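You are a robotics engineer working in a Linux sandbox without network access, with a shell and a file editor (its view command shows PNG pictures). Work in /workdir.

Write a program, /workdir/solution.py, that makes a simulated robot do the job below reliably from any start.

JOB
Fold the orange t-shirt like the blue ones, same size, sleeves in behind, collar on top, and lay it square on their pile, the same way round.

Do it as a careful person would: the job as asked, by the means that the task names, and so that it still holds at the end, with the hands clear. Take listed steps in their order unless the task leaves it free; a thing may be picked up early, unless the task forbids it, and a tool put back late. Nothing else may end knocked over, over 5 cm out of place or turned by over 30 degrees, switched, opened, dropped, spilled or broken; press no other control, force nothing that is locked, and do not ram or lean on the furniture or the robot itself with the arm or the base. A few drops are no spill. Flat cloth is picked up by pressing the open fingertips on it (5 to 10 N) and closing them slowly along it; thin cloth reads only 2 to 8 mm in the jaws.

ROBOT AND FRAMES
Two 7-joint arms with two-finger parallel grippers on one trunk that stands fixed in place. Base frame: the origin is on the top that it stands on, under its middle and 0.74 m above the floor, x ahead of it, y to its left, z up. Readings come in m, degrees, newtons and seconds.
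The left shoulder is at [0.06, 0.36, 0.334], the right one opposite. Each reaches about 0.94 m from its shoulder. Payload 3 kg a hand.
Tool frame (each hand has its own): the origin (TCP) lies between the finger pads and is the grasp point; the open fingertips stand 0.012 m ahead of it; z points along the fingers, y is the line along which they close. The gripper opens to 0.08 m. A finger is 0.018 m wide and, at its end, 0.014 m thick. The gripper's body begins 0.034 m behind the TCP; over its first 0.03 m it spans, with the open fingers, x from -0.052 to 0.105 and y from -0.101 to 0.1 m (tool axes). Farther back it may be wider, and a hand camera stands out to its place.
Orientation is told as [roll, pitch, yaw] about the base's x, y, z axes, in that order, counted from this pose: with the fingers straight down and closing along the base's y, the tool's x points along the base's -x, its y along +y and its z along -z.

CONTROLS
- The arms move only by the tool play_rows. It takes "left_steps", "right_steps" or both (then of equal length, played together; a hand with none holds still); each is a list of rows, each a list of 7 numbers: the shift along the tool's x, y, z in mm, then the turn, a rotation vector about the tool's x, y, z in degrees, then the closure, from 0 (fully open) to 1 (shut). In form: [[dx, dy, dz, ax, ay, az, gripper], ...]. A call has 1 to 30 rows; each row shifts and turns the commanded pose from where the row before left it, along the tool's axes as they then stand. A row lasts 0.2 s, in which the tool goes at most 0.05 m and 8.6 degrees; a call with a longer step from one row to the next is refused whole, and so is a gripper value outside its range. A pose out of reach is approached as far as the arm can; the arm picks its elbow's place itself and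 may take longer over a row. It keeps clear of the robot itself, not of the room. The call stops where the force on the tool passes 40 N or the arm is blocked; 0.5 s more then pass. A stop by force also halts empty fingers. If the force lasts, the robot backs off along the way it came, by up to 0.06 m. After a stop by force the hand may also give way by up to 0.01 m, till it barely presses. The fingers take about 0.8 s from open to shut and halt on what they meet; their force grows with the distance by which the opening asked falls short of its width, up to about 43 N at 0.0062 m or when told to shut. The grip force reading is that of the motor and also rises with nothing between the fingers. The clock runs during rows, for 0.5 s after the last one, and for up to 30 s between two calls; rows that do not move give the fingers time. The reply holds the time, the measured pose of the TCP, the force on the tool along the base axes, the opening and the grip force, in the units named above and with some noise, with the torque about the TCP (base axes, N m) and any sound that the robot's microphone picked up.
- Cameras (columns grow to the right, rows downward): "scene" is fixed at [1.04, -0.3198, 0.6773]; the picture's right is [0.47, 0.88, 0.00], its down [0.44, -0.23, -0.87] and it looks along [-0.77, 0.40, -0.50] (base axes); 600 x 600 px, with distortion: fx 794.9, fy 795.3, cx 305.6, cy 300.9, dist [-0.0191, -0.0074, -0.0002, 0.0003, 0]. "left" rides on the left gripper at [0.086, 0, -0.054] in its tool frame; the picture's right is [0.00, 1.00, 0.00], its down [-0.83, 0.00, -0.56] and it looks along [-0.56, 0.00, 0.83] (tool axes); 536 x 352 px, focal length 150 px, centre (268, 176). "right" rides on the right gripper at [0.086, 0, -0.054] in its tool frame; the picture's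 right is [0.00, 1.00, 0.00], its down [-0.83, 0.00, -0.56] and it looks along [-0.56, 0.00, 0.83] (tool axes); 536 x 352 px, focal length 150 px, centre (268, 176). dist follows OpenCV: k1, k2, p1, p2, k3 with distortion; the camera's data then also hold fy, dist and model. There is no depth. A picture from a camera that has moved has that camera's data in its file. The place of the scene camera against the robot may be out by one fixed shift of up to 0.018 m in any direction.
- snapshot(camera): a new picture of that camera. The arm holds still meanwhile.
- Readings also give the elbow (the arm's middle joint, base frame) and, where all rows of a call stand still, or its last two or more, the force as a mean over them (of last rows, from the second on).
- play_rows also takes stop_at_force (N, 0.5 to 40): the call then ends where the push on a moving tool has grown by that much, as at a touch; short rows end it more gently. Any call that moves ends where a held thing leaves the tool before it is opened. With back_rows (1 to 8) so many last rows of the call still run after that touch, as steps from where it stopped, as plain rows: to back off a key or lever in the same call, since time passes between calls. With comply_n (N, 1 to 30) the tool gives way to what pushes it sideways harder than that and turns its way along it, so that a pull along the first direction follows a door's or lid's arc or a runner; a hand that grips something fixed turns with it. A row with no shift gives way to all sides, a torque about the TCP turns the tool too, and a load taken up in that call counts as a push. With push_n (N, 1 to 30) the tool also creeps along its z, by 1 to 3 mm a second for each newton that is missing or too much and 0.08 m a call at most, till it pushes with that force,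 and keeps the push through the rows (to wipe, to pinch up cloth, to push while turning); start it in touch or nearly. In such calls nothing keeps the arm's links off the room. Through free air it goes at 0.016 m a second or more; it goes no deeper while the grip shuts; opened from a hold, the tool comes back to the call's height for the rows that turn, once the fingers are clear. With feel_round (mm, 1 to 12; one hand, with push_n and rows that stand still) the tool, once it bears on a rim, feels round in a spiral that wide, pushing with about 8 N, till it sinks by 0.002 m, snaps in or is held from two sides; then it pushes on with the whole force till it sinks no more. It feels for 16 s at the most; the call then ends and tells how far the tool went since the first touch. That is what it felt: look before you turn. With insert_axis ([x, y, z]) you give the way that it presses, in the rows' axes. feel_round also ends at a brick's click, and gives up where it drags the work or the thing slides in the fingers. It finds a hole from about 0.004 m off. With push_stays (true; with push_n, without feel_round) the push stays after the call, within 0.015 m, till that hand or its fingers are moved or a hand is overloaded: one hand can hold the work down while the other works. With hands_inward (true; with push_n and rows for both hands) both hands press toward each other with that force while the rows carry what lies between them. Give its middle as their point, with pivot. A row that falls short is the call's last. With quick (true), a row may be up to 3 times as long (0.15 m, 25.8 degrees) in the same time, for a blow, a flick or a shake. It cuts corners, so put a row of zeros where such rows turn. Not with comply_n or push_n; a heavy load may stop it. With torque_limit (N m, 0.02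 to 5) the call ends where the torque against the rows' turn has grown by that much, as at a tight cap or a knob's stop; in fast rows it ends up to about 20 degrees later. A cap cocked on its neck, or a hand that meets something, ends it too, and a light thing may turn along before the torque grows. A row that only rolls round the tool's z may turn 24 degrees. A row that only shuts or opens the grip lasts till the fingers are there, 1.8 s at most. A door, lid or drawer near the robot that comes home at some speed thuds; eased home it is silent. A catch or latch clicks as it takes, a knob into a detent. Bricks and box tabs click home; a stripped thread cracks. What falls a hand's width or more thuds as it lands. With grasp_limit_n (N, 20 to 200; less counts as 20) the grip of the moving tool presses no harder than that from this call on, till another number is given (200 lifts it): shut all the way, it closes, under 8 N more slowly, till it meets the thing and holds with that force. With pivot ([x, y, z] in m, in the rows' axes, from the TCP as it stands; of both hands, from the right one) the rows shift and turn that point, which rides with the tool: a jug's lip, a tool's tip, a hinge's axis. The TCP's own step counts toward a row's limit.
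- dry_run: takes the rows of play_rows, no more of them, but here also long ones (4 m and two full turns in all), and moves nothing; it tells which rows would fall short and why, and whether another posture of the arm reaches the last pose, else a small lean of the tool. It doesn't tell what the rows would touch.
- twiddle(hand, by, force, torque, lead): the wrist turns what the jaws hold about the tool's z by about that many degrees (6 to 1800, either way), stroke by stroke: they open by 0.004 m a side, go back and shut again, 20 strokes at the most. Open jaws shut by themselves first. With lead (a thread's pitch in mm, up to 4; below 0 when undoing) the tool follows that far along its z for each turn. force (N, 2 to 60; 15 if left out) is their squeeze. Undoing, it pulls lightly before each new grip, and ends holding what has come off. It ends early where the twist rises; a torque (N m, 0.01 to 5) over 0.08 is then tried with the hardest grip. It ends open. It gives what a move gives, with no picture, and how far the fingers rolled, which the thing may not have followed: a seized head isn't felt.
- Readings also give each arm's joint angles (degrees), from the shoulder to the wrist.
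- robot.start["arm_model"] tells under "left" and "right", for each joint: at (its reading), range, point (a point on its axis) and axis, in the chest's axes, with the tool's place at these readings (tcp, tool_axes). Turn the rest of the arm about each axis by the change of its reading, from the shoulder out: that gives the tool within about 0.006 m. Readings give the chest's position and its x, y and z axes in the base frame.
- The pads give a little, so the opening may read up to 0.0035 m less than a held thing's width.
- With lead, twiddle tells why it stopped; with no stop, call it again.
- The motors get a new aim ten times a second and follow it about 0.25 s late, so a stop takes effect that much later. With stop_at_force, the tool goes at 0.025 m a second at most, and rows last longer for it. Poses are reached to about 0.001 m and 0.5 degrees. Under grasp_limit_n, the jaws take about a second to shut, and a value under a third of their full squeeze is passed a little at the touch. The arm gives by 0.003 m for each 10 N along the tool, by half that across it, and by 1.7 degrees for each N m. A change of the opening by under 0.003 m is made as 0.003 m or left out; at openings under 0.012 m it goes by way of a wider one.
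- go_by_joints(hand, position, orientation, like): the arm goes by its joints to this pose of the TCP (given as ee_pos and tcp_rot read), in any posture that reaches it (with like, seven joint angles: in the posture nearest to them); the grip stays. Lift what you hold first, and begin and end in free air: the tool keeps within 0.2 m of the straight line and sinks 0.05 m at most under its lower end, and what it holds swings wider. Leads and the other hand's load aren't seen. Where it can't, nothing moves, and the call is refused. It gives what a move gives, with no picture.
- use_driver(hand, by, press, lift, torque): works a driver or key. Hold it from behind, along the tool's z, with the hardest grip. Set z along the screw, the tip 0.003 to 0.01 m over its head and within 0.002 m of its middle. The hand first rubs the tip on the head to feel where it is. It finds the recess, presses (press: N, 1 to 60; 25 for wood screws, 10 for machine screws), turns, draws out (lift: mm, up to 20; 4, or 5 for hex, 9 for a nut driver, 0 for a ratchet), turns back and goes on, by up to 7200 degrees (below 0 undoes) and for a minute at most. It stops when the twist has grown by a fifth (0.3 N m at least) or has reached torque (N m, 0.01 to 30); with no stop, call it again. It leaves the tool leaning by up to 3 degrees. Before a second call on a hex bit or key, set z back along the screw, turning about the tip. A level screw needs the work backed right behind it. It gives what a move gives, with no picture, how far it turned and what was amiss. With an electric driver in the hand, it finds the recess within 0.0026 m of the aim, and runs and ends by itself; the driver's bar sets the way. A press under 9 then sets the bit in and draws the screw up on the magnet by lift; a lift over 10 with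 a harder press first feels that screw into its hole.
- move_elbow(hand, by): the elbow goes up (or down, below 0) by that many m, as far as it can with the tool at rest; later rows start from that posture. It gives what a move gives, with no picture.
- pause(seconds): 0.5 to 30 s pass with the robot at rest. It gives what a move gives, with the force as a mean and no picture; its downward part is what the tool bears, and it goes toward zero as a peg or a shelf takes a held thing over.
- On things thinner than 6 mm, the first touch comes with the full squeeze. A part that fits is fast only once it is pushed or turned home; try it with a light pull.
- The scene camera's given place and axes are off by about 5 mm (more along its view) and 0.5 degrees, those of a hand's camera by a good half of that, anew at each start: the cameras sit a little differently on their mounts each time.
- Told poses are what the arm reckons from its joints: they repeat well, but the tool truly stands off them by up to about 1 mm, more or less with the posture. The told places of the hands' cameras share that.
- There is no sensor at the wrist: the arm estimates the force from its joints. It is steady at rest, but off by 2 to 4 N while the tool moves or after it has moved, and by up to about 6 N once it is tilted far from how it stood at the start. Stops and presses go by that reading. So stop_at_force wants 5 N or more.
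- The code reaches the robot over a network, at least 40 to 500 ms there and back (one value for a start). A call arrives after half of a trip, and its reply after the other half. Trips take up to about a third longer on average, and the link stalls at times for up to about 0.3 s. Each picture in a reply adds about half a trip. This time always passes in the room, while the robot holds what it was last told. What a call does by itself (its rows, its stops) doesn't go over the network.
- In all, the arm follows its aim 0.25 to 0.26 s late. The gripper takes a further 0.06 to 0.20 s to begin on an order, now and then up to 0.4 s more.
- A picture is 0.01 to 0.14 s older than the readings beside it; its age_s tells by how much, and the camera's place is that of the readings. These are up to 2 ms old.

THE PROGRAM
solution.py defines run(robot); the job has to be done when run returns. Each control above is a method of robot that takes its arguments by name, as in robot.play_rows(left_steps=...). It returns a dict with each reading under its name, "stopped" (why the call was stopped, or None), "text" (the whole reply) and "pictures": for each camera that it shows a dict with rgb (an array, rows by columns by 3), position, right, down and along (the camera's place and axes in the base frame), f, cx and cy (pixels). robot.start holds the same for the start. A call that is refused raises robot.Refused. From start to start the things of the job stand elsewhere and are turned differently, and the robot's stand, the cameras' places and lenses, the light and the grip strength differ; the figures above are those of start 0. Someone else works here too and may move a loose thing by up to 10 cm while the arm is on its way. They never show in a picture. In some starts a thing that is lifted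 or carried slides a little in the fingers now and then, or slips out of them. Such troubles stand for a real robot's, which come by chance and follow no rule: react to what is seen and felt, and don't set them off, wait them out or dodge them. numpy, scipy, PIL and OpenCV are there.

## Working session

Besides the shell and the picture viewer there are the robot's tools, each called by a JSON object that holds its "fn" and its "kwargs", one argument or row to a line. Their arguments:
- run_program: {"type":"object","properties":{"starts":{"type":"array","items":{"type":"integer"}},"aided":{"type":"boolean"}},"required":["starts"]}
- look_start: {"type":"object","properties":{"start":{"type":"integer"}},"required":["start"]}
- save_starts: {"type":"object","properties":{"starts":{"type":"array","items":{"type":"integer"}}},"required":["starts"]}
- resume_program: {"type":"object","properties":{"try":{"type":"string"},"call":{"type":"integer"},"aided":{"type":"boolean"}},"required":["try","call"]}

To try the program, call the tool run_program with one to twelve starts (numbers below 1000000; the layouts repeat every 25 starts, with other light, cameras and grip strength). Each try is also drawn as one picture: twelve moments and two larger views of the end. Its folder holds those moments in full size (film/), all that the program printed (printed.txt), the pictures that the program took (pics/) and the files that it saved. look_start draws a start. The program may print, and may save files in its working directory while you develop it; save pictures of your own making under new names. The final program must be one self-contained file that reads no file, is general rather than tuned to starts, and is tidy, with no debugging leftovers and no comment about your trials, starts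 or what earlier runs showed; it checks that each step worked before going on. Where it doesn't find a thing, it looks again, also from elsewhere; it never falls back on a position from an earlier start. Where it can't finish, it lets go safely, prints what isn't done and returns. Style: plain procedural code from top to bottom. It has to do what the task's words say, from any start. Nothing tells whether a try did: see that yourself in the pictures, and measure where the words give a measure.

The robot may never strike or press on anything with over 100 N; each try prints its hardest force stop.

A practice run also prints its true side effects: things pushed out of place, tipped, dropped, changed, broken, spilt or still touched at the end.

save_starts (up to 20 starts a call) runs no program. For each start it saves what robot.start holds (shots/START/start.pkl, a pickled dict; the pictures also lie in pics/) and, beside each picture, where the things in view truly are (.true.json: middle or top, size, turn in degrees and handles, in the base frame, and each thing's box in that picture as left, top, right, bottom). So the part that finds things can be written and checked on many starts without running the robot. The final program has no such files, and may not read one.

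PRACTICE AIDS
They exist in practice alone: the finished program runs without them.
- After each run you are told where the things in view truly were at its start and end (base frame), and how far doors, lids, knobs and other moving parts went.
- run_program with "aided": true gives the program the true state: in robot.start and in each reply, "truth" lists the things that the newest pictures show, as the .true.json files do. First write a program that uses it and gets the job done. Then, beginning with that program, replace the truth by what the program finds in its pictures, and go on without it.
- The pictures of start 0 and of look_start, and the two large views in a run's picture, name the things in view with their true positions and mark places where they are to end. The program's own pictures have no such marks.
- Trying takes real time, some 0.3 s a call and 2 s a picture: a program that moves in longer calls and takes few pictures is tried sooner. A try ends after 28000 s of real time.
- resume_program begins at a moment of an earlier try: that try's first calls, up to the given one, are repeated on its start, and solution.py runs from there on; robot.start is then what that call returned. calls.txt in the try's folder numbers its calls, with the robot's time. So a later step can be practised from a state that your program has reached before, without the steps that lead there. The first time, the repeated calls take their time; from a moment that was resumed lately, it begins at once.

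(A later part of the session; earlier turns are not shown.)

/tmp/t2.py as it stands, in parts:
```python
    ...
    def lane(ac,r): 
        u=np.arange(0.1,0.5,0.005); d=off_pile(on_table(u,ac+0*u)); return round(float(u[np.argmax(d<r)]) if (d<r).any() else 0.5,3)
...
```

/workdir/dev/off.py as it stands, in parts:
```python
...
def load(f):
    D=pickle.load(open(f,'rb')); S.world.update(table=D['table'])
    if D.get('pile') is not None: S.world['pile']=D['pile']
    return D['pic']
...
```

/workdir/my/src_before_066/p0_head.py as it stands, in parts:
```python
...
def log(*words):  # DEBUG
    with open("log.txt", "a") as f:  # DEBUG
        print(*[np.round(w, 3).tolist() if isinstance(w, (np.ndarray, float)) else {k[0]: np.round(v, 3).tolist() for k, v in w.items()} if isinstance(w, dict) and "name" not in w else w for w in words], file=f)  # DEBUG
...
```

View /workdir/my/a.png

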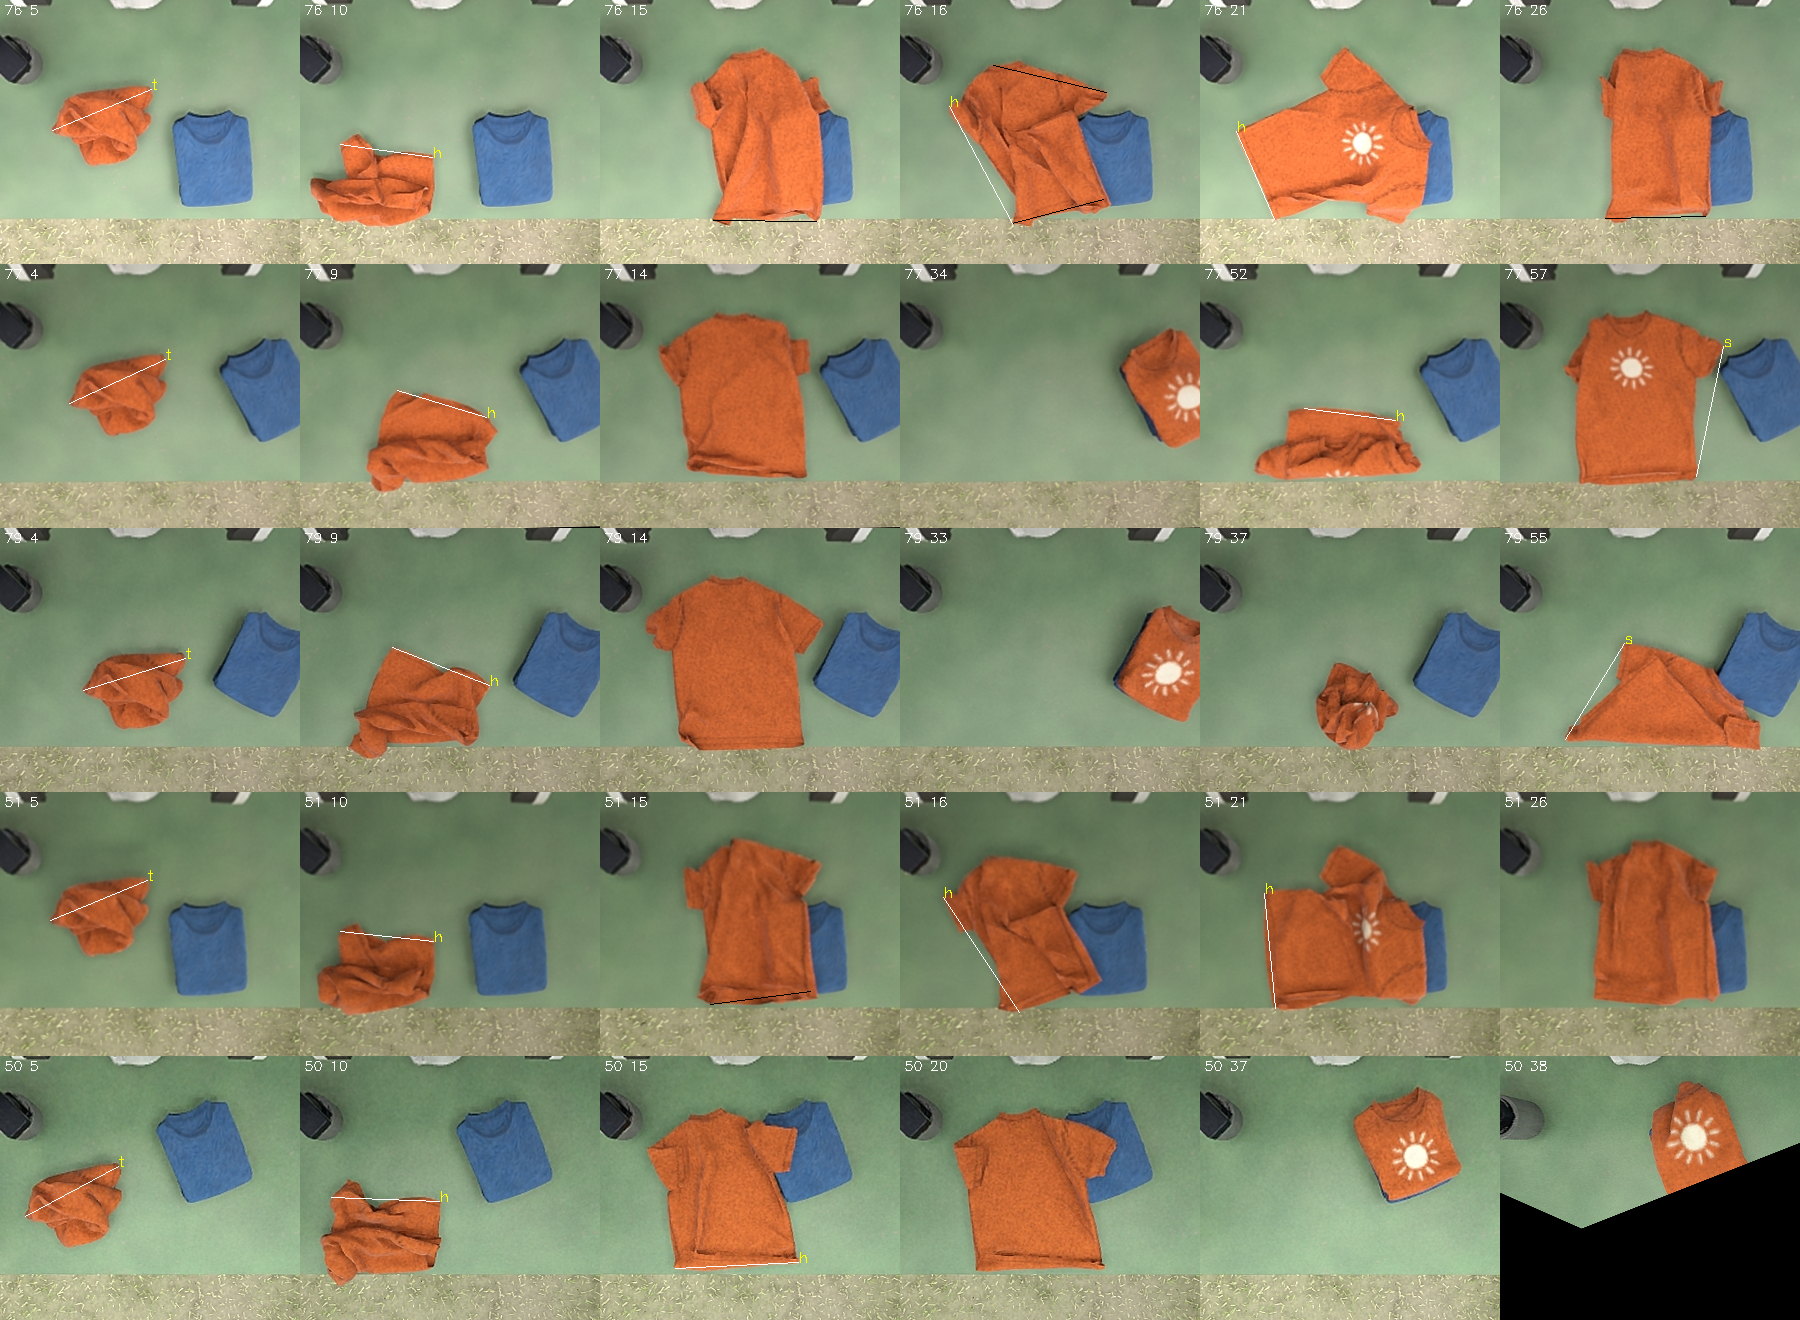

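```bash
cd /workdir; cat > dev/lays.py <<'EOF'
import glob,re,sys,numpy as np
rows=[]
for d in sorted(glob.glob('/workdir/runs/0*_start*')):
    if int(d[14:17])<int(sys.argv[1]): continue
    try: L=open(d+'/log.txt').read().split('\n')
    except: continue
    e=[i for i,l in enumerate(L) if l.startswith(('STEP','RESULT'))]
    L=L[:e[0]] if e else L
    la=[l.split()[1:] for l in L if l.startswith('lane')]
    sp=[l for l in L if l.startswith('spots') and not l.endswith('None')]
    if len(la)<2 or not sp: continue
    n=[float(x) for x in re.findall(r'-?\d+\.\d+',sp[0])]
    r,l=np.array(n[:2]),np.array(n[2:4]); lp,rp=np.array(n[4:11]),np.array(n[11:18])
    ro=[x.split()[1:] for x in L if x.startswith('rough')]
    s=int(d.split('start')[-1])
    rows.append((s%25,'%s L%d tips %.3f insL %.3f insR %.3f leanL %2.0f leanR %2.0f turn %3.0f %3.0f | %s | %s'%(d[14:],s%25,np.linalg.norm(l-r),np.linalg.norm(lp[:2]-l),np.linalg.norm(rp[:2]-r),np.hypot(*lp[4:6]),np.hypot(*rp[4:6]),lp[3]+180-np.degrees(np.arctan2(*(l-r)[::-1])),rp[3]-np.degrees(np.arctan2(*(l-r)[::-1])),' '.join('%s:%s@%s'%(x[1][0],x[2],x[0]) for x in la[:4]),ro[:2])))
for r in sorted(rows): print(r[1])
EOF
python3 dev/lays.py 50
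```

```text
050_start25 L0 tips 0.264 insL 0.022 insR 0.031 leanL 10 leanR 20 turn  -0  -0 | t:0.279@0.17 h:0.273@0.295 | []
056_start25 L0 tips 0.264 insL 0.022 insR 0.031 leanL 10 leanR 20 turn  -0  -0 | t:0.279@0.17 h:0.24@0.295 | []
063_start50 L0 tips 0.264 insL 0.022 insR 0.031 leanL 10 leanR 20 turn  -0  -0 | t:0.262@0.165 h:0.258@0.295 h:0.284@0.295 | [['0.02', '0.301', '0.397'], ['0.016', '0.315', '0.39']]
064_start0 L0 tips 0.291 insL 0.022 insR 0.021 leanL  0 leanR 10 turn -40  20 | t:0.508@0.384 h:0.284@0.295 | []
065_start75 L0 tips 0.263 insL 0.022 insR 0.031 leanL 10 leanR 20 turn  -0  -0 | t:0.278@0.165 h:0.275@0.295 | [['0.012', '0.308', '0.413']]
050_start26 L1 tips 0.267 insL 0.023 insR 0.041 leanL 20 leanR 10 turn  20  -0 | t:0.24@0.16 h:0.208@0.33 h:0.33@0.33 h:0.248@0.33 | []
056_start26 L1 tips 0.267 insL 0.022 insR 0.041 leanL 20 leanR 10 turn  20  -0 | t:0.256@0.16 h:0.448@0.354 h:0.295@0.33 t:0.434@0.347 | []
063_start51 L1 tips 0.263 insL 0.022 insR 0.031 leanL 20 leanR 10 turn  20 -20 | t:0.246@0.155 h:0.256@0.33 h:0.379@0.33 h:0.281@0.33 | [['0.023', '0.284', '0.408'], ['0.019', '0.291', '0.396']]
064_start1 L1 tips 0.290 insL 0.022 insR 0.021 leanL  0 leanR  0 turn   0   0 | t:0.483@0.371 h:0.299@0.33 | []
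065_start76 L1 tips 0.267 insL 0.022 insR 0.041 leanL 20 leanR 10 turn  20  -0 | t:0.256@0.16 h:0.224@0.33 h:0.343@0.33 h:0.224@0.33 | []
057_start52 L2 tips 0.263 insL 0.022 insR 0.021 leanL 10 leanR  0 turn  20  -0 | t:0.288@0.29 h:0.251@0.295 | []
062_start52 L2 tips 0.350 insL 0.021 insR 0.052 leanL  0 leanR  0 turn   0   0 | t:0.33@0.29 h:0.357@0.308 h:0.24@0.295 t:0.434@0.347 | []
065_start77 L2 tips 0.264 insL 0.021 insR 0.021 leanL 10 leanR  0 turn  20  -0 | t:0.289@0.28 h:0.224@0.295 | [['0.016', '0.295', '0.404']]
057_start53 L3 tips 0.260 insL 0.024 insR 0.022 leanL 20 leanR 10 turn  20   0 | t:0.269@0.305 h:0.224@0.295 | []
060_start53 L3 tips 0.263 insL 0.021 insR 0.021 leanL  0 leanR  0 turn  -0  -0 | h:0.24@0.295 h:0.255@0.295 h:0.28@0.295 | [['0.032', '0.264'], ['0.03', '0.294']]
065_start78 L3 tips 0.266 insL 0.033 insR 0.021 leanL 20 leanR 10 turn  -0  -0 | t:0.281@0.31 h:0.287@0.295 | [['0.014', '0.31', '0.398']]
050_start29 L4 tips 0.265 insL 0.021 insR 0.021 leanL  0 leanR  0 turn  -0  -0 | t:0.306@0.265 h:0.208@0.295 | []
056_start29 L4 tips 0.265 insL 0.022 insR 0.021 leanL  0 leanR  0 turn  -0  -0 | t:0.29@0.265 h:0.267@0.295 | []
065_start79 L4 tips 0.267 insL 0.021 insR 0.021 leanL  0 leanR  0 turn  -0  -0 | t:0.308@0.265 h:0.285@0.295 | [['0.013', '0.307', '0.429']]
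057_start55 L5 tips 0.266 insL 0.021 insR 0.021 leanL  0 leanR  0 turn  -0  -0 | t:0.291@0.295 h:0.274@0.3 | []
065_start80 L5 tips 0.268 insL 0.022 insR 0.021 leanL  0 leanR  0 turn   0   0 | t:0.293@0.305 h:0.283@0.305 | [['0.01', '0.314', '0.42']]
057_start56 L6 tips 0.262 insL 0.021 insR 0.021 leanL 20 leanR 10 turn  20   0 | t:0.271@0.25 h:0.264@0.295 | []
065_start81 L6 tips 0.265 insL 0.021 insR 0.021 leanL 20 leanR 10 turn  20   0 | t:0.29@0.25 h:0.261@0.295 | [['0.016', '0.299', '0.408']]
050_start32 L7 tips 0.268 insL 0.022 insR 0.022 leanL  0 leanR  0 turn  -0  -0 | t:0.293@0.33 h:0.208@0.33 h:0.208@0.33 | []
056_start32 L7 tips 0.266 insL 0.021 insR 0.022 leanL  0 leanR  0 turn   0   0 | t:0.292@0.33 h:0.285@0.33 | []
063_start57 L7 tips 0.266 insL 0.021 insR 0.022 leanL  0 leanR  0 turn   0   0 | t:0.292@0.33 h:0.268@0.33 | [['0.018', '0.305', '0.411']]
064_start7 L7 tips 0.307 insL 0.021 insR 0.021 leanL  0 leanR 10 turn  -0  -0 | t:0.504@0.382 h:0.3@0.33 | []
065_start82 L7 tips 0.269 insL 0.021 insR 0.022 leanL  0 leanR  0 turn  -0  -0 | d:0.469@0.365 s:0.346@0.33 h:0.3@0.33 | [['0.014', '0.318', '0.426']]
050_start33 L8 tips 0.265 insL 0.024 insR 0.031 leanL  0 leanR 10 turn  -0  -0 | t:0.28@0.16 h:0.255@0.295 | []
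056_start33 L8 tips 0.266 insL 0.024 insR 0.031 leanL  0 leanR 10 turn   0   0 | t:0.282@0.161 h:0.283@0.295 | []
063_start58 L8 tips 0.262 insL 0.021 insR 0.031 leanL  0 leanR 10 turn   0   0 | t:0.277@0.158 h:0.293@0.295 | [['0.014', '0.296', '0.406']]
065_start83 L8 tips 0.263 insL 0.024 insR 0.031 leanL  0 leanR 10 turn  -0  -0 | t:0.278@0.159 h:0.261@0.295 | [['0.016', '0.3', '0.406']]
057_start59 L9 tips 0.263 insL 0.023 insR 0.021 leanL  0 leanR  0 turn  -0  -0 | t:0.288@0.29 h:0.266@0.295 | []
065_start84 L9 tips 0.262 insL 0.022 insR 0.021 leanL  0 leanR  0 turn   0   0 | t:0.304@0.29 h:0.278@0.295 | [['0.015', '0.303', '0.428']]
057_start60 L10 tips 0.267 insL 0.021 insR 0.022 leanL  0 leanR  0 turn  -0  -0 | t:0.308@0.33 h:0.275@0.295 | []
065_start85 L10 tips 0.269 insL 0.021 insR 0.022 leanL  0 leanR  0 turn  -0  -0 | t:0.294@0.33 h:0.271@0.295 | [['0.019', '0.309', '0.433']]
050_start36 L11 tips 0.263 insL 0.022 insR 0.022 leanL 10 leanR 20 turn  -0  -0 | t:0.305@0.185 h:0.254@0.295 | []
056_start36 L11 tips 0.263 insL 0.022 insR 0.022 leanL 10 leanR 20 turn  -0  -0 | t:0.305@0.185 h:0.284@0.295 | []
063_start61 L11 tips 0.259 insL 0.022 insR 0.021 leanL 10 leanR 20 turn   0   0 | t:0.284@0.185 h:0.271@0.295 | [['0.012', '0.304', '0.422']]
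065_start86 L11 tips 0.262 insL 0.022 insR 0.022 leanL 10 leanR 20 turn   0   0 | t:0.287@0.185 h:0.274@0.295 | [['0.013', '0.298', '0.408']]
057_start62 L12 tips 0.267 insL 0.021 insR 0.021 leanL  0 leanR  0 turn   0   0 | t:0.292@0.23 h:0.249@0.295 | []
057_start63 L13 tips 0.260 insL 0.021 insR 0.021 leanL  0 leanR  0 turn   0   0 | t:0.301@0.33 h:0.245@0.33 | []
057_start64 L14 tips 0.269 insL 0.022 insR 0.021 leanL  0 leanR  0 turn   0   0 | t:0.294@0.325 h:0.286@0.33 | []
050_start40 L15 tips 0.261 insL 0.022 insR 0.022 leanL 20 leanR 10 turn   0   0 | t:0.286@0.33 h:0.279@0.295 | []
056_start40 L15 tips 0.262 insL 0.021 insR 0.022 leanL 20 leanR 10 turn  -0  -0 | t:0.287@0.33 h:0.265@0.295 | []
057_start66 L16 tips 0.266 insL 0.032 insR 0.022 leanL 20 leanR 10 turn   0   0 | t:0.281@0.28 h:0.26@0.325 | []
050_start42 L17 tips 0.268 insL 0.032 insR 0.021 leanL 10 leanR  0 turn  -0  -0 | t:0.283@0.33 h:0.274@0.31 | []
063_start67 L17 tips 0.268 insL 0.023 insR 0.021 leanL 10 leanR  0 turn  -0  -0 | t:0.309@0.33 h:0.287@0.305 | [['0.013', '0.304', '0.417']]
056_start43 L18 tips 0.266 insL 0.021 insR 0.021 leanL  0 leanR 10 turn   0   0 | t:0.291@0.166 h:0.299@0.295 | []
063_start68 L18 tips 0.270 insL 0.021 insR 0.031 leanL  0 leanR 10 turn   0   0 | t:0.285@0.162 h:0.291@0.295 | [['0.012', '0.299', '0.432']]
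057_start69 L19 tips 0.267 insL 0.021 insR 0.021 leanL  0 leanR  0 turn   0   0 | t:0.276@0.285 h:0.271@0.295 | []
057_start70 L20 tips 0.264 insL 0.022 insR 0.021 leanL  0 leanR 10 turn   0   0 | t:0.289@0.295 h:0.275@0.295 | []
050_start46 L21 tips 0.264 insL 0.021 insR 0.032 leanL 20 leanR 10 turn  20  -0 | t:0.263@0.155 h:0.24@0.295 h:0.334@0.297 h:0.279@0.295 | []
056_start46 L21 tips 0.264 insL 0.021 insR 0.032 leanL 20 leanR 10 turn  20  -0 | t:0.263@0.155 h:0.281@0.295 | []
063_start71 L21 tips 0.264 insL 0.021 insR 0.031 leanL 20 leanR 10 turn  20  -0 | t:0.263@0.155 h:0.293@0.295 h:0.275@0.295 h:0.208@0.295 | [['0.021', '0.302', '0.426'], ['0.033', '0.273', '0.399']]
050_start47 L22 tips 0.262 insL 0.022 insR 0.021 leanL  0 leanR 10 turn   0   0 | t:0.256@0.148 h:0.232@0.295 | []
056_start47 L22 tips 0.264 insL 0.021 insR 0.031 leanL  0 leanR 10 turn  -0  -0 | t:0.264@0.152 h:0.267@0.295 | []
063_start72 L22 tips 0.261 insL 0.021 insR 0.021 leanL  0 leanR 10 turn  -0  -0 | t:0.286@0.163 h:0.261@0.295 | [['0.017', '0.301', '0.419']]
063_start74 L24 tips 0.262 insL 0.021 insR 0.022 leanL 10 leanR  0 turn  20   0 | t:0.271@0.275 h:0.282@0.31 | [['0.011', '0.304', '0.407']]
```

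```bash
cd /workdir; cat > dev/tw.py <<'EOF'
import glob,re,sys,numpy as np
rows=[]
for d in sorted(glob.glob('/workdir/runs/06[345]_start*')):
    L=open(d+'/log.txt').read().split('\n')
    for i,l in enumerate(L):
        if l.startswith('spots') and not l.endswith('None'):
            n=[float(x) for x in re.findall(r'-?\d+\.\d+',l)]
            h=np.degrees(np.arctan2(n[3]-n[1],n[2]-n[0])); js=[];ab=0;el=0;lane=None;pre=None
            for m in L[i+1:]:
                if m.startswith(('photo',)) and 'spread' in m or m.startswith('spots'): break
                j=re.search(r' j (\[.*?\]) (\[.*?\])',m)
                if j:
                    js.append(eval(j.group(1))); el=max(el,float(re.search(r'elb (-?[\d.]+)',m).group(1)))
                if m.startswith('ABORT'): ab+=1
                if m.startswith('lane'): lane=m; pre=js[-1]
            if lane and (h>100 or ab or abs(pre[2])>60): print(d[14:],'h%3.0f'%h,'L',n[4:6],lane[5:],'pinch',js[0][:3],'hang',pre[:3],'maxj3',max(abs(j[2]) for j in js),'elb',el,'ab',ab)
EOF
python3 dev/tw.py; python3 - <<'EOF'
import glob,json,numpy as np
for s in range(25):
    f=glob.glob(f'/workdir/shots/{s}/**/*scene*.true.json',recursive=True)
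    if not f: print(s,'-'); continue
    T=json.load(open(f[0])); T=T if isinstance(T,list) else T.get('things',T)
    o=[]
    for t in T:
        m=t.get('middle') or t.get('top'); o.append('%s x%.2f y%.2f u%.2f ac%.2f'%(t['name'][:8],m[0],m[1],(m[0]+m[1])/2**.5,(m[1]-m[0])/2**.5+0.388))
    print(s,' | '.join(o[:2]))
EOF
```

```text
063_start50 h 73 L [0.256, 0.07] 0.165 tips 0.262 pinch [23, 21, 38] hang [27, -26, 2] maxj3 39 elb 0.43 ab 1
063_start51 h169 L [0.133, -0.036] 0.33 hem 0.379 pinch [39, 24, 32] hang [51, -25, -23] maxj3 58 elb 0.53 ab 0
063_start51 h140 L [0.162, 0.0] 0.33 hem 0.281 pinch [40, 21, 23] hang [30, -26, -1] maxj3 59 elb 0.52 ab 0
063_start57 h131 L [0.291, 0.212] 0.33 tips 0.384 pinch [-8, 15, 35] hang [10, -22, 10] maxj3 46 elb 0.52 ab 0
063_start57 h148 L [0.386, 0.259] 0.33 hem 0.284 pinch [10, 16, 3] hang [24, -24, 3] maxj3 20 elb 0.52 ab 0
063_start57 h 42 L [0.592, 0.053] 0.33 hem 0.295 pinch [14, 41, 16] hang [5, -26, 18] maxj3 33 elb 0.51 ab 1
063_start58 h140 L [0.16, 0.024] 0.184 tips 0.327 pinch [53, 19, 10] hang [37, -24, -9] maxj3 44 elb 0.43 ab 0
063_start58 h 36 L [0.483, 0.029] 0.146 tips 0.251 pinch [37, 32, 1] hang [34, -26, -2] maxj3 15 elb 0.42 ab 1
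063_start61 h127 L [0.25, 0.149] 0.188 tips 0.335 pinch [9, 15, 33] hang [17, -24, 6] maxj3 45 elb 0.42 ab 0
063_start61 h175 L [0.461, 0.159] 0.295 hem 0.256 pinch [26, 16, -3] hang [40, -26, -8] maxj3 21 elb 0.52 ab 0
063_start61 h 50 L [0.585, 0.053] 0.295 hem 0.294 pinch [22, 39, 8] hang [18, -24, 8] maxj3 16 elb 0.52 ab 1
063_start67 h151 L [0.307, 0.075] 0.349 tips 0.438 pinch [-74, -29, 137] hang [0, -20, 16] maxj3 139 elb 0.46 ab 0
063_start67 h175 L [0.415, 0.192] 0.31 hem 0.278 pinch [-36, 32, 48] hang [-101, 32, 143] maxj3 158 elb 0.58 ab 1
063_start71 h128 L [0.197, 0.154] 0.365 tips 0.47 pinch [18, 15, 30] hang [24, -19, -5] maxj3 37 elb 0.49 ab 1
063_start71 h150 L [0.184, 0.114] 0.354 hem 0.448 pinch [21, 14, 32] hang [30, -21, -10] maxj3 34 elb 0.51 ab 0
063_start71 h163 L [0.401, 0.191] 0.296 hem 0.333 pinch [17, 11, -2] hang [28, -24, -2] maxj3 25 elb 0.49 ab 0
063_start71 h137 L [0.138, 0.01] 0.295 hem 0.292 pinch [41, 20, 24] hang [30, -25, -2] maxj3 60 elb 0.52 ab 0
063_start71 h128 L [0.366, 0.221] 0.309 side 0.358 pinch [-3, 5, 25] hang [12, -23, 9] maxj3 31 elb 0.53 ab 0
063_start71 h151 L [0.147, -0.028] 0.295 hem 0.248 pinch [34, 25, 32] hang [32, -27, -1] maxj3 68 elb 0.53 ab 0
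063_start72 h138 L [0.148, 0.085] 0.345 tips 0.431 pinch [13, 19, 47] hang [15, -21, 4] maxj3 62 elb 0.52 ab 1
063_start72 h137 L [0.387, 0.352] 0.295 hem 0.293 pinch [1, 15, 0] hang [27, -25, 0] maxj3 22 elb 0.51 ab 0
063_start72 h169 L [0.093, 0.053] 0.382 tips 0.505 pinch [32, 18, 44] hang [50, -20, -28] maxj3 54 elb 0.5 ab 0
063_start72 h140 L [0.413, 0.216] 0.295 hem 0.298 pinch [16, 9, 6] hang [35, -25, -5] maxj3 24 elb 0.5 ab 0
063_start72 h150 L [0.159, -0.052] 0.295 hem 0.267 pinch [37, 26, 30] hang [27, -25, 2] maxj3 64 elb 0.5 ab 0
063_start74 h128 L [0.289, 0.242] 0.333 tips 0.407 pinch [-16, 14, 38] hang [5, -22, 12] maxj3 49 elb 0.51 ab 0
063_start74 h101 L [0.309, 0.025] 0.33 hem 0.224 pinch [33, 22, 14] hang [28, -27, 4] maxj3 34 elb 0.51 ab 0
065_start75 h105 L [0.305, -0.001] 0.295 side 0.208 pinch [30, 25, 19] hang [17, -27, 13] maxj3 39 elb 0.51 ab 0
065_start76 h163 L [0.145, -0.033] 0.33 hem 0.343 pinch [34, 26, 32] hang [44, -24, -15] maxj3 81 elb 0.53 ab 0
065_start76 h158 L [0.168, -0.097] 0.33 hem 0.224 pinch [37, 31, 33] hang [30, -27, 2] maxj3 52 elb 0.51 ab 0
065_start76 h158 L [0.155, -0.005] 0.33 hem 0.344 pinch [36, 23, 27] hang [38, -24, -10] maxj3 64 elb 0.52 ab 0
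065_start76 h162 L [0.177, -0.102] 0.33 hem 0.208 pinch [-61, -33, 147] hang [-56, 65, 132] maxj3 157 elb 0.6 ab 2
065_start76 h112 L [0.265, -0.004] 0.33 side 0.208 pinch [34, 23, 19] hang [12, -28, 17] maxj3 62 elb 0.52 ab 0
065_start77 h123 L [0.393, 0.305] 0.295 side 0.326 pinch [2, 16, 1] hang [16, -24, 7] maxj3 24 elb 0.49 ab 0
065_start77 h152 L [0.142, -0.033] 0.295 hem 0.277 pinch [44, 23, 24] hang [34, -26, -4] maxj3 56 elb 0.52 ab 0
065_start79 h103 L [0.288, 0.074] 0.295 side 0.305 pinch [29, 19, 13] hang [18, -24, 8] maxj3 45 elb 0.48 ab 0
065_start79 h138 L [0.168, -0.016] 0.295 hem 0.284 pinch [41, 22, 24] hang [32, -24, -2] maxj3 58 elb 0.51 ab 0
065_start80 h147 L [0.169, -0.031] 0.305 hem 0.283 pinch [40, 23, 25] hang [34, -24, -4] maxj3 58 elb 0.54 ab 1
065_start81 h151 L [0.162, -0.055] 0.295 hem 0.247 pinch [48, 24, 21] hang [39, -25, -7] maxj3 43 elb 0.51 ab 0
065_start82 h113 L [0.219, 0.073] 0.33 side 0.346 pinch [38, 17, 11] hang [28, -23, -2] maxj3 40 elb 0.53 ab 0
065_start82 h151 L [0.213, -0.014] 0.33 hem 0.3 pinch [34, 24, 24] hang [28, -24, 0] maxj3 56 elb 0.54 ab 0
065_start83 h125 L [0.374, 0.291] 0.3 side 0.341 pinch [-7, 4, 18] hang [19, -23, 5] maxj3 20 elb 0.5 ab 0
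065_start84 h107 L [0.319, 0.144] 0.315 side 0.37 pinch [34, 16, 0] hang [28, -23, -4] maxj3 21 elb 0.54 ab 0
065_start84 h136 L [0.194, 0.018] 0.295 hem 0.276 pinch [36, 21, 21] hang [28, -26, 1] maxj3 56 elb 0.5 ab 0
065_start85 h113 L [0.245, 0.091] 0.295 side 0.322 pinch [31, 17, 11] hang [17, -24, 7] maxj3 50 elb 0.49 ab 0
065_start85 h151 L [0.13, -0.043] 0.295 hem 0.294 pinch [41, 25, 31] hang [34, -24, -5] maxj3 53 elb 0.53 ab 0
065_start85 h135 L [0.351, 0.303] 0.301 side 0.342 pinch [5, 13, 6] hang [31, -23, -5] maxj3 16 elb 0.5 ab 0
065_start85 h143 L [0.125, -0.009] 0.295 hem 0.3 pinch [48, 20, 21] hang [36, -24, -6] maxj3 56 elb 0.49 ab 0
065_start86 h129 L [0.379, 0.237] 0.295 hem 0.288 pinch [-9, 6, 26] hang [9, -26, 15] maxj3 36 elb 0.49 ab 0
065_start86 h144 L [0.131, -0.033] 0.295 hem 0.243 pinch [38, 25, 31] hang [55, -27, -18] maxj3 74 elb 0.53 ab 0
065_start86 h130 L [0.376, 0.246] 0.295 side 0.32 pinch [7, 5, 11] hang [26, -24, 0] maxj3 18 elb 0.52 ab 0Traceback (most recent call last):
  File "<stdin>", line 8, in <module>
TypeError: 'NoneType' object is not subscriptable
```

```bash
cd /workdir; sed -n 327,356p runs/065_start76/log.txt | cut -c1-300 | sed 's/\[-\?[0-9.]*, -\?[0-9.]*, -\?[0-9.]*\], 0\.0/0.0/g' | cut -c1-260; for r in 063_start57 063_start61 065_start80 063_start50; do echo == $r; grep -B2 -A1 "^ABORT" runs/$r/log.txt | tail -n 4 | cut -c1-520; done; grep -m1 -A14 "^shake {" runs/065_start78/log.txt | cut -c1-250
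```

```text
choices [2.0, 0.374, -0.17, 0.156, -0.098] [1.848, 0.156, -0.098, 0.374, -0.17] [1.792, 0.156, -0.098, 0.182, 0.248]
move t 448.4 ('r', [0.6883, -0.4041, 0.3307], [90.0, 0.0, 0.0], 0.08) elb 0.16/0.15 j [-14, 20, 4, -99] [-29, 16, 28, -89] ap 0.680 []
move t 451.8 ('r', [0.355, -0.1629, 0.1708], [162.0, 9.0, -3.0], 0.0544) elb 0.16/0.15 j [-14, 20, 4, -99] [-7, -16, 41, -151] ap 0.578 []
move t 456.3 ('l', [0.1775, -0.104, 0.1698], [-18.0, -9.0, 3.0], 0.0546) elb 0.25/0.19 j [-22, -15, 102, 54] [-7, -16, 41, -151] ap 0.185 []
dry every row is in reach
move t 458.1 ('l', [0.178, -0.1046, 0.1048], [-18.0, -9.0, 3.0], 0.0546) ('r', [0.355, -0.1625, 0.1052], [162.0, 9.0, -3.0], 0.0544) elb 0.21/0.13 j [-44, -23, 127, 45] [-10, -1, 43, -145] ap 0.189 []
spots [0.374, -0.17] [0.156, -0.098] hem {'l': [0.177, -0.102, 0.015, -18.277, -9.496, 3.136, 0.312], 'r': [0.355, -0.16, 0.015, 161.723, 9.496, -3.136, 0.312]}
photo 33 left raw_hover
still there left 0.917
photo 34 right raw_hover
still there right 0.856
move t 460.9 ('l', [0.1777, -0.1046, 0.0274], [-18.0, -9.0, 3.0], 0.0546) ('r', [0.3552, -0.163, 0.0276], [162.0, 9.0, -3.0], 0.0544) elb 0.15/0.05 j [-61, -33, 147, 35] [-2, 19, 28, -128] ap 0.191 []
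move t 462.2 ('l', [0.1784, -0.1045, 0.018], [-18.0, -9.0, 3.0], 0.0546) ('r', [0.3553, -0.1634, 0.019], [162.0, 9.0, -3.0], 0.0544) elb 0.14/0.05 j [-63, -34, 150, 34] [0, 20, 26, -127] ap 0.191 []
move t 463.2 ('l', [0.1789, -0.1043, 0.0162], [-18.0, -9.0, 3.0], 0.0546) ('r', [0.3554, -0.1631, 0.0181], [162.0, 9.0, -3.0], 0.0542) elb 0.14/0.04 j [-63, -34, 150, 34] [0, 21, 26, -127] ap 0.191 []
move t 464.3 ('l', [0.1788, -0.1044, 0.0158], [-18.0, -9.0, 3.0], 0.0546) ('r', [0.3556, -0.1631, 0.0177], [162.0, 9.0, -3.0], 0.0542) elb 0.14/0.04 j [-63, -34, 150, 34] [0, 21, 26, -127] ap 0.191 []
move t 466.0 ('l', [0.1786, -0.105, 0.0161], [-18.0, -9.0, 3.0], 0.0036) ('r', [0.3561, -0.1621, 0.0176], [162.0, 9.0, -3.0], 0.0032) elb 0.14/0.04 j [-64, -34, 150, 34] [1, 21, 25, -127] ap 0.191 []
move t 467.5 ('l', [0.1777, -0.1042, 0.1297], [-18.0, -9.0, 3.0], 0.0036) ('r', [0.3546, -0.1635, 0.1303], [162.0, 9.0, -3.0], 0.0029) elb 0.23/0.15 j [-37, -19, 119, 48] [-14, -8, 49, -150] ap 0.188 []
move t 471.2 ('l', [0.2295, 0.0135, 0.2512], [-57.0, 0.0, 0.0], 0.0036) ('r', [0.3401, -0.155, 0.2532], [123.0, 0.0, 0.0], 0.0027) elb 0.25/0.36 j [-57, 40, 121, 39] [8, -34, 30, -103] ap 0.200 []
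move t 473.7 ('l', [0.3264, 0.1, 0.3962], [-102.0, 3.0, -3.0], 0.0036) ('r', [0.2874, -0.0951, 0.3974], [78.0, 0.0, 0.0], 0.0027) elb 0.31/0.42 j [-61, 62, 128, -17] [2, -49, 36, -55] ap 0.189 []
move t 475.6 ('l', [0.3913, 0.1278, 0.4987], [-135.0, 0.0, 0.0], 0.0036) ('r', [0.2543, -0.0173, 0.5009], [45.0, 0.0, 0.0], 0.0027) elb 0.28/0.39 j [-55, 65, 132, -54] [-8, -48, 44, -16] ap 0.184 []
move t 476.7 ('l', [0.3963, 0.1335, 0.499], [-135.0, 0.0, 0.0], 0.0036) ('r', [0.2494, -0.0228, 0.5003], [45.0, 0.0, 0.0], 0.0027) elb 0.28/0.39 j [-56, 65, 132, -55] [-7, -49, 43, -17] ap 0.197 []
pull 0.216 7.071
lane 0.33 hem 0.208
move t 479.6 ('l', [0.2953, 0.2795, 0.4701], [-135.0, 31.0, -4.0], 0.0036) ('r', [0.1538, 0.1295, 0.4723], [45.0, 0.0, 0.0], 0.0027) elb 0.42/0.43 j [-73, 80, 133, -50] [-12, -46, 64, 2] ap 0.178 []
move t 481.1 ('l', [0.2693, 0.3194, 0.4613], [-135.0, 33.0, 11.0], 0.0036) ('r', [0.1274, 0.1692, 0.4651], [45.0, 0.0, -1.0], 0.0027) elb 0.54/0.44 j [-89, 87, 134, -58] [-11, -39, 70, 10] ap 0.177 []
ELBOW [-0.0639, 0.4958, 0.6041] [-143.5, 47.0, 154.1, 136.1, 4.0, 114.8, -111.0]
move t 484.4 ('l', [0.2625, 0.3288, 0.459], [-135.0, 31.0, 17.0], 0.0036) ('r', [0.1208, 0.179, 0.4632], [45.0, 0.0, -3.0], 0.0027) elb 0.60/0.44 j [-142, 53, 150, -110] [-10, -38, 72, 12] ap 0.177 []
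ELBOW [-0.0971, 0.4499, 0.6061] [-158.9, 47.1, 160.7, 138.4, 8.7, 114.1, -121.7]
move t 487.0 ('l', [0.2562, 0.3388, 0.4576], [-135.0, 28.0, 23.0], 0.0036) ('r', [0.1141, 0.1893, 0.4612], [45.0, 0.0, -4.0], 0.0027) elb 0.58/0.43 j [-157, 52, 156, -122] [-10, -36, 73, 14] ap 0.175 []
ELBOW [-0.115, 0.4549, 0.5931] [-160.4, 50.8, 157.8, 140.9, 10.1, 112.7, -123.8]
== 063_start57
move t 985.2 ('l', [0.5983, 0.0486, 0.0152], [-138.0, 0.0, 0.0], [-0.3, -2.2, 6.9], 0.0553) ('r', [0.3979, -0.1411, 0.0148], [42.0, 0.0, 0.0], [-0.6, 0.1, 2.9], 0.055) elb -0.05/-0.07 j [15, 43, 15, -95] [-99, -30, 144, -57] ap 0.246 []
move t 986.6 ('l', [0.5986, 0.0477, 0.0159], [-138.0, 0.0, 0.0], [-0.1, -2.6, 5.9], 0.0035) ('r', [0.3982, -0.1419, 0.0147], [42.0, 0.0, 0.0], [-0.9, 1.7, 4.1], 0.0035) elb -0.05/-0.07 j [15, 43, 15, -95] [-99, -30, 145, -57] ap 0.246 []
ABORT
move t 988.6 ('l', [0.5983, 0.0488, 0.0153], [-138.0, -0.0, 0.0], [1.4, -2.6, 2.9], 0.0304) ('r', [0.3973, -0.1416, 0.0148], [42.0, 0.0, -0.0], [1.5, 0.4, 2.8], 0.0304) elb -0.05/-0.07 j [15, 43, 15, -95] [-99, -30, 144, -56] ap 0.246 []
== 063_start61
ELBOW [-0.053, 0.3991, 0.6381] [13.7, -36.0, -7.9, 131.7, -0.4, 123.4, -125.1]
move t 1152.8 ('l', [0.2468, 0.3723, 0.4577], [-134.0, 33.0, 13.0], [-2.7, -0.1, -0.9], 0.0022) ('r', [0.043, 0.1543, 0.4556], [46.0, 0.0, -2.0], [1.2, 2.3, 0.0], 0.0032) elb 0.52/0.43 j [11, -46, -15, -130] [22, -22, 59, 29] ap 0.175 []
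ABORT
ELBOW [-0.1031, 0.37, 0.6171] [-0.4, -44.4, -7.9, 137.6, 4.8, 120.1, -137.1]
== 065_start80
move t 674.5 ('l', [0.2561, 0.3741, 0.4557], [-135.0, 29.0, 12.0], [0.5, 1.9, -0.2], 0.0031) ('r', [0.0537, 0.1759, 0.4562], [45.0, 1.0, -4.0], [2.7, 0.3, -2.3], 0.0024) elb 0.54/0.43 j [16, -48, -19, -128] [11, -25, 67, 27] ap 0.175 []
ELBOW [-0.1069, 0.4071, 0.611] [8.9, -46.1, -14.3, 138.1, 2.7, 116.6, -132.8]
ABORT for elbow
ELBOW [-0.104, 0.3639, 0.616] [-2.0, -44.7, -6.8, 138.0, 4.8, 117.1, -139.6]
== 063_start50
photo 44 right spread
move t 446.9 ('r', [0.2875, 0.323, 0.2646], [135.0, -14.0, 14.0], [-0.7, 1.3, -0.6], 0.0797) elb 0.17/0.15 j [-23, 21, 15, -97] [36, 47, 53, -66] ap 0.195 ['right hand out of reach, approached as far as the arm can: row 1 (row 1: the arm would meet the other arm; short by 0.045 m and 5.0 degrees)']
ABORT
photo 45 right spread
shake {'l': [0.662, 0.422, 0.014, -110.0, 0.0, 0.0, 0.312]}
move t 357.7 ('l', [0.6607, 0.4235, 0.032], [-110.0, 0.0, 0.0], [0.3, -1.0, 0.6], 0.055) elb 0.12/0.07 j [-21, 39, 14, -104] [-11, 14, 8, -93] ap 0.680 []
move t 359.0 ('l', [0.6605, 0.4241, 0.0214], [-110.0, 0.0, 0.0], [0.0, -0.4, 0.5], 0.055) elb 0.12/0.07 j [-20, 40, 14, -104] [-11, 14, 8, -93] ap 0.680 []
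move t 359.8 ('l', [0.6607, 0.4242, 0.0195], [-110.0, 0.0, 0.0], [-0.1, -0.5, 1.0], 0.055) elb 0.12/0.06 j [-20, 40, 14, -104] [-11, 14, 8, -93] ap 0.680 []
move t 360.6 ('l', [0.6608, 0.4241, 0.0175], [-110.0, 0.0, 0.0], [0.0, -1.2, 0.3], 0.055) elb 0.12/0.06 j [-20, 41, 13, -104] [-11, 14, 8, -93] ap 0.680 []
move t 361.4 ('l', [0.661, 0.424, 0.0162], [-110.0, 0.0, 0.0], [-0.2, -1.4, 0.2], 0.055) elb 0.12/0.06 j [-20, 41, 13, -104] [-11, 14, 8, -93] ap 0.680 []
move t 362.3 ('l', [0.6609, 0.4241, 0.014], [-110.0, 0.0, 0.0], [-0.3, -1.7, 0.2], 0.055) elb 0.12/0.06 j [-20, 41, 13, -104] [-11, 14, 8, -93] ap 0.680 []
move t 363.7 ('l', [0.661, 0.4242, 0.0141], [-110.0, 0.0, 0.0], [-0.3, -1.7, 0.3], 0.0) elb 0.12/0.06 j [-20, 41, 13, -104] [-11, 14, 8, -93] ap 0.680 []
MISSED left
move t 364.9 ('l', [0.6612, 0.4238, 0.0316], [-110.0, 0.0, 0.0], [-0.3, -1.2, 0.0], 0.055) elb 0.12/0.07 j [-21, 39, 14, -104] [-11, 14, 8, -93] ap 0.680 []
move t 366.1 ('l', [0.6609, 0.4241, 0.0205], [-110.0, 0.0, 0.0], [0.6, -1.7, 1.0], 0.055) elb 0.12/0.06 j [-20, 40, 14, -104] [-11, 14, 8, -93] ap 0.680 []
move t 366.9 ('l', [0.6608, 0.4242, 0.0184], [-110.0, 0.0, 0.0], [0.6, -2.1, 0.6], 0.055) elb 0.12/0.06 j [-20, 40, 14, -103] [-11, 14, 8, -93] ap 0.680 []
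move t 367.8 ('l', [0.6609, 0.4243, 0.0165], [-110.0, 0.0, 0.0], [0.1, -1.7, 0.9], 0.055) elb 0.12/0.06 j [-20, 41, 14, -103] [-11, 14, 8, -93] ap 0.680 []
move t 368.6 ('l', [0.6608, 0.4244, 0.0145], [-110.0, 0.0, 0.0], [0.5, -1.8, 0.8], 0.055) elb 0.12/0.06 j [-20, 41, 13, -103] [-11, 14, 8, -93] ap 0.680 []
move t 369.4 ('l', [0.6608, 0.4242, 0.0126], [-110.0, 0.0, 0.0], [-0.2, -1.3, 0.9], 0.055) elb 0.12/0.06 j [-20, 41, 13, -103] [-11, 14, 8, -93] ap 0.680 []
```

```bash
cd /workdir; grep -B16 -A12 "^ABORT for" runs/065_start80/log.txt | sed 's/\[-\?[0-9.]*, -\?[0-9.]*, -\?[0-9.]*\], 0\.0/0.0/g' | cut -c1-230; cat shots/1/pics/*scene*.true.json 2>/dev/null | head -c 900; ls shots/1 shots/1/*
```

```text
move t 663.6 ('l', [0.3776, 0.1342, 0.4391], [-118.0, 2.0, -1.0], 0.0031) ('r', [0.2608, -0.0781, 0.4382], [62.0, 0.0, 0.0], 0.0024) elb 0.41/0.42 j [32, -29, 2, -84] [-6, -57, 40, -42] ap 0.242 []
move t 664.9 ('l', [0.4151, 0.138, 0.5003], [-135.0, 0.0, 0.0], 0.0031) ('r', [0.2417, -0.0323, 0.5005], [45.0, 0.0, 0.0], 0.0024) elb 0.38/0.38 j [34, -25, -2, -102] [-12, -56, 43, -21] ap 0.219 []
move t 665.7 ('l', [0.4213, 0.144, 0.5008], [-135.0, 0.0, 0.0], 0.0031) ('r', [0.2357, -0.0381, 0.5001], [45.0, 0.0, 0.0], 0.0024) elb 0.38/0.38 j [34, -24, -3, -103] [-11, -57, 42, -21] ap 0.232 []
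pull 0.259 1.131
move t 666.5 ('l', [0.4266, 0.1489, 0.5005], [-135.0, 0.0, 0.0], 0.0031) ('r', [0.2302, -0.0432, 0.4999], [45.0, 0.0, 0.0], 0.0024) elb 0.38/0.38 j [34, -24, -3, -104] [-10, -58, 41, -21] ap 0.246 []
pull 0.275 3.606
move t 667.2 ('l', [0.4317, 0.1546, 0.5001], [-135.0, 0.0, 0.0], 0.0031) ('r', [0.2247, -0.0484, 0.5005], [45.0, 0.0, 0.0], 0.0024) elb 0.37/0.37 j [34, -24, -4, -105] [-9, -59, 40, -22] ap 0.259 []
pull 0.291 8.273
lane 0.305 hem 0.283
move t 669.1 ('l', [0.3427, 0.2628, 0.4779], [-135.0, 21.0, -7.0], 0.0031) ('r', [0.1405, 0.0654, 0.4784], [45.0, 0.0, 0.0], 0.0024) elb 0.44/0.42 j [31, -32, -9, -111] [-3, -54, 52, -3] ap 0.235 []
move t 670.6 ('l', [0.299, 0.3187, 0.467], [-135.0, 34.0, -6.0], 0.0031) ('r', [0.0975, 0.12, 0.4672], [45.0, 0.0, 0.0], 0.0024) elb 0.46/0.42 j [29, -35, -14, -116] [6, -39, 59, 13] ap 0.210 []
ELBOW [-0.03, 0.433, 0.6391] [28.8, -34.7, -14.4, 128.9, -2.8, 118.5, -116.4]
move t 672.8 ('l', [0.2671, 0.3606, 0.4579], [-135.0, 34.0, 5.0], 0.0031) ('r', [0.0647, 0.1627, 0.459], [45.0, 0.0, -2.0], 0.0024) elb 0.53/0.43 j [25, -44, -21, -121] [9, -28, 66, 24] ap 0.186 []
ELBOW [-0.079, 0.4278, 0.6219] [17.8, -42.1, -15.4, 135.0, -0.2, 118.7, -125.9]
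move t 674.5 ('l', [0.2561, 0.3741, 0.4557], [-135.0, 29.0, 12.0], 0.0031) ('r', [0.0537, 0.1759, 0.4562], [45.0, 1.0, -4.0], 0.0024) elb 0.54/0.43 j [16, -48, -19, -128] [11, -25, 67, 27] ap 0.175 []
ELBOW [-0.1069, 0.4071, 0.611] [8.9, -46.1, -14.3, 138.1, 2.7, 116.6, -132.8]
ABORT for elbow
ELBOW [-0.104, 0.3639, 0.616] [-2.0, -44.7, -6.8, 138.0, 4.8, 117.1, -139.6]
move t 678.5 ('l', [0.2565, 0.3749, 0.4556], [-135.0, 29.0, 12.0], 0.0801) elb 0.47/0.43 j [-2, -45, -7, -140] [11, -24, 67, 27] ap 0.175 []
ELBOW [-0.104, 0.3639, 0.6171] [-1.9, -44.6, -6.9, 137.8, 4.8, 117.1, -139.5]
move t 680.5 ('l', [0.3402, 0.392, 0.4327], [-127.0, 24.0, 10.0], 0.0801) elb 0.40/0.38 j [-4, -33, -5, -135] [11, -24, 67, 27] ap 0.174 []
move t 681.7 ('l', [0.4664, 0.4172, 0.3985], [-115.0, 16.0, 7.0], 0.0801) elb 0.31/0.30 j [-5, -15, -4, -124] [11, -24, 67, 27] ap 0.177 []
move t 683.5 ('l', [0.7185, 0.4688, 0.3298], [-90.0, -0.0, 0.0], 0.0801) elb 0.13/0.14 j [-5, 22, -5, -100] [11, -24, 67, 27] ap 0.260 []
move t 689.2 ('r', [0.4406, 0.0273, 0.071], [45.0, 0.0, 0.0], 0.0024) elb 0.14/0.14 j [-5, 21, -5, -101] [8, 32, 36, 24] ap 0.461 []
move t 690.4 ('r', [0.4405, 0.0272, 0.071], [45.0, 0.0, 0.0], 0.0495) elb 0.14/0.14 j [-5, 21, -5, -101] [8, 32, 36, 24] ap 0.461 []
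move t 691.4 ('r', [0.4406, 0.027, 0.1206], [45.0, 0.0, 0.0], 0.0495) elb 0.14/0.14 j [-5, 21, -5, -101] [3, 25, 41, 20] ap 0.446 []
move t 694.8 ('r', [0.2763, 0.1337, 0.4222], [135.0, -14.0, 14.0], 0.0796) elb 0.14/0.14 j [-5, 21, -5, -101] [8, 2, 66, -58] ap 0.190 []
photo 65 right spread
flat fit [0.543, 0.028, 152.186, 0.9, 0.9] 0.252 52.739
{"time_s": 0.0, "things": [{"name": "orange t-shirt", "centre": [0.253, 0.049, 0.026], "corners": [[0.146, 0.01, 0.008], [0.293, -0.061, 0.005], [0.354, 0.048, 0.031], [0.265, 0.184, 0.007]], "top_z": 0.073, "own_corners": [[0.247, 0.068, 0.001], [0.223, 0.006, 0.001], [0.207, -0.034, 0.005], [0.271, 0.147, 0.001]], "lies_open": 0.24, "neck": [0.162, -0.021, 0.001], "box": [230, 390, 408, 503]}, {"name": "folded blue t-shirt", "centre": [0.495, 0.166, 0.031], "size": [0.189, 0.229, 0.021], "yaw": 50.0, "tilt": 0, "foot_top_z": [0.021, 0.042], "box": [310, 500, 537, 609]}, {"name": "folded blue t-shirt", "centre": [0.489, 0.179, 0.01], "size": [0.189, 0.229, 0.021], "yaw": 47.0, "tilt": 0, "foot_top_z": [-0.002, 0.022], "box": [517, 584, 542, 609]}]}shots/1/start.pkl

shots/1:
pics
start.pkl

shots/1/pics:
000_left.json
000_left.png
000_left.true.json
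000_right.json
000_right.png
000_right.true.json
000_scene.json
000_scene.png
000_scene.true.json
```

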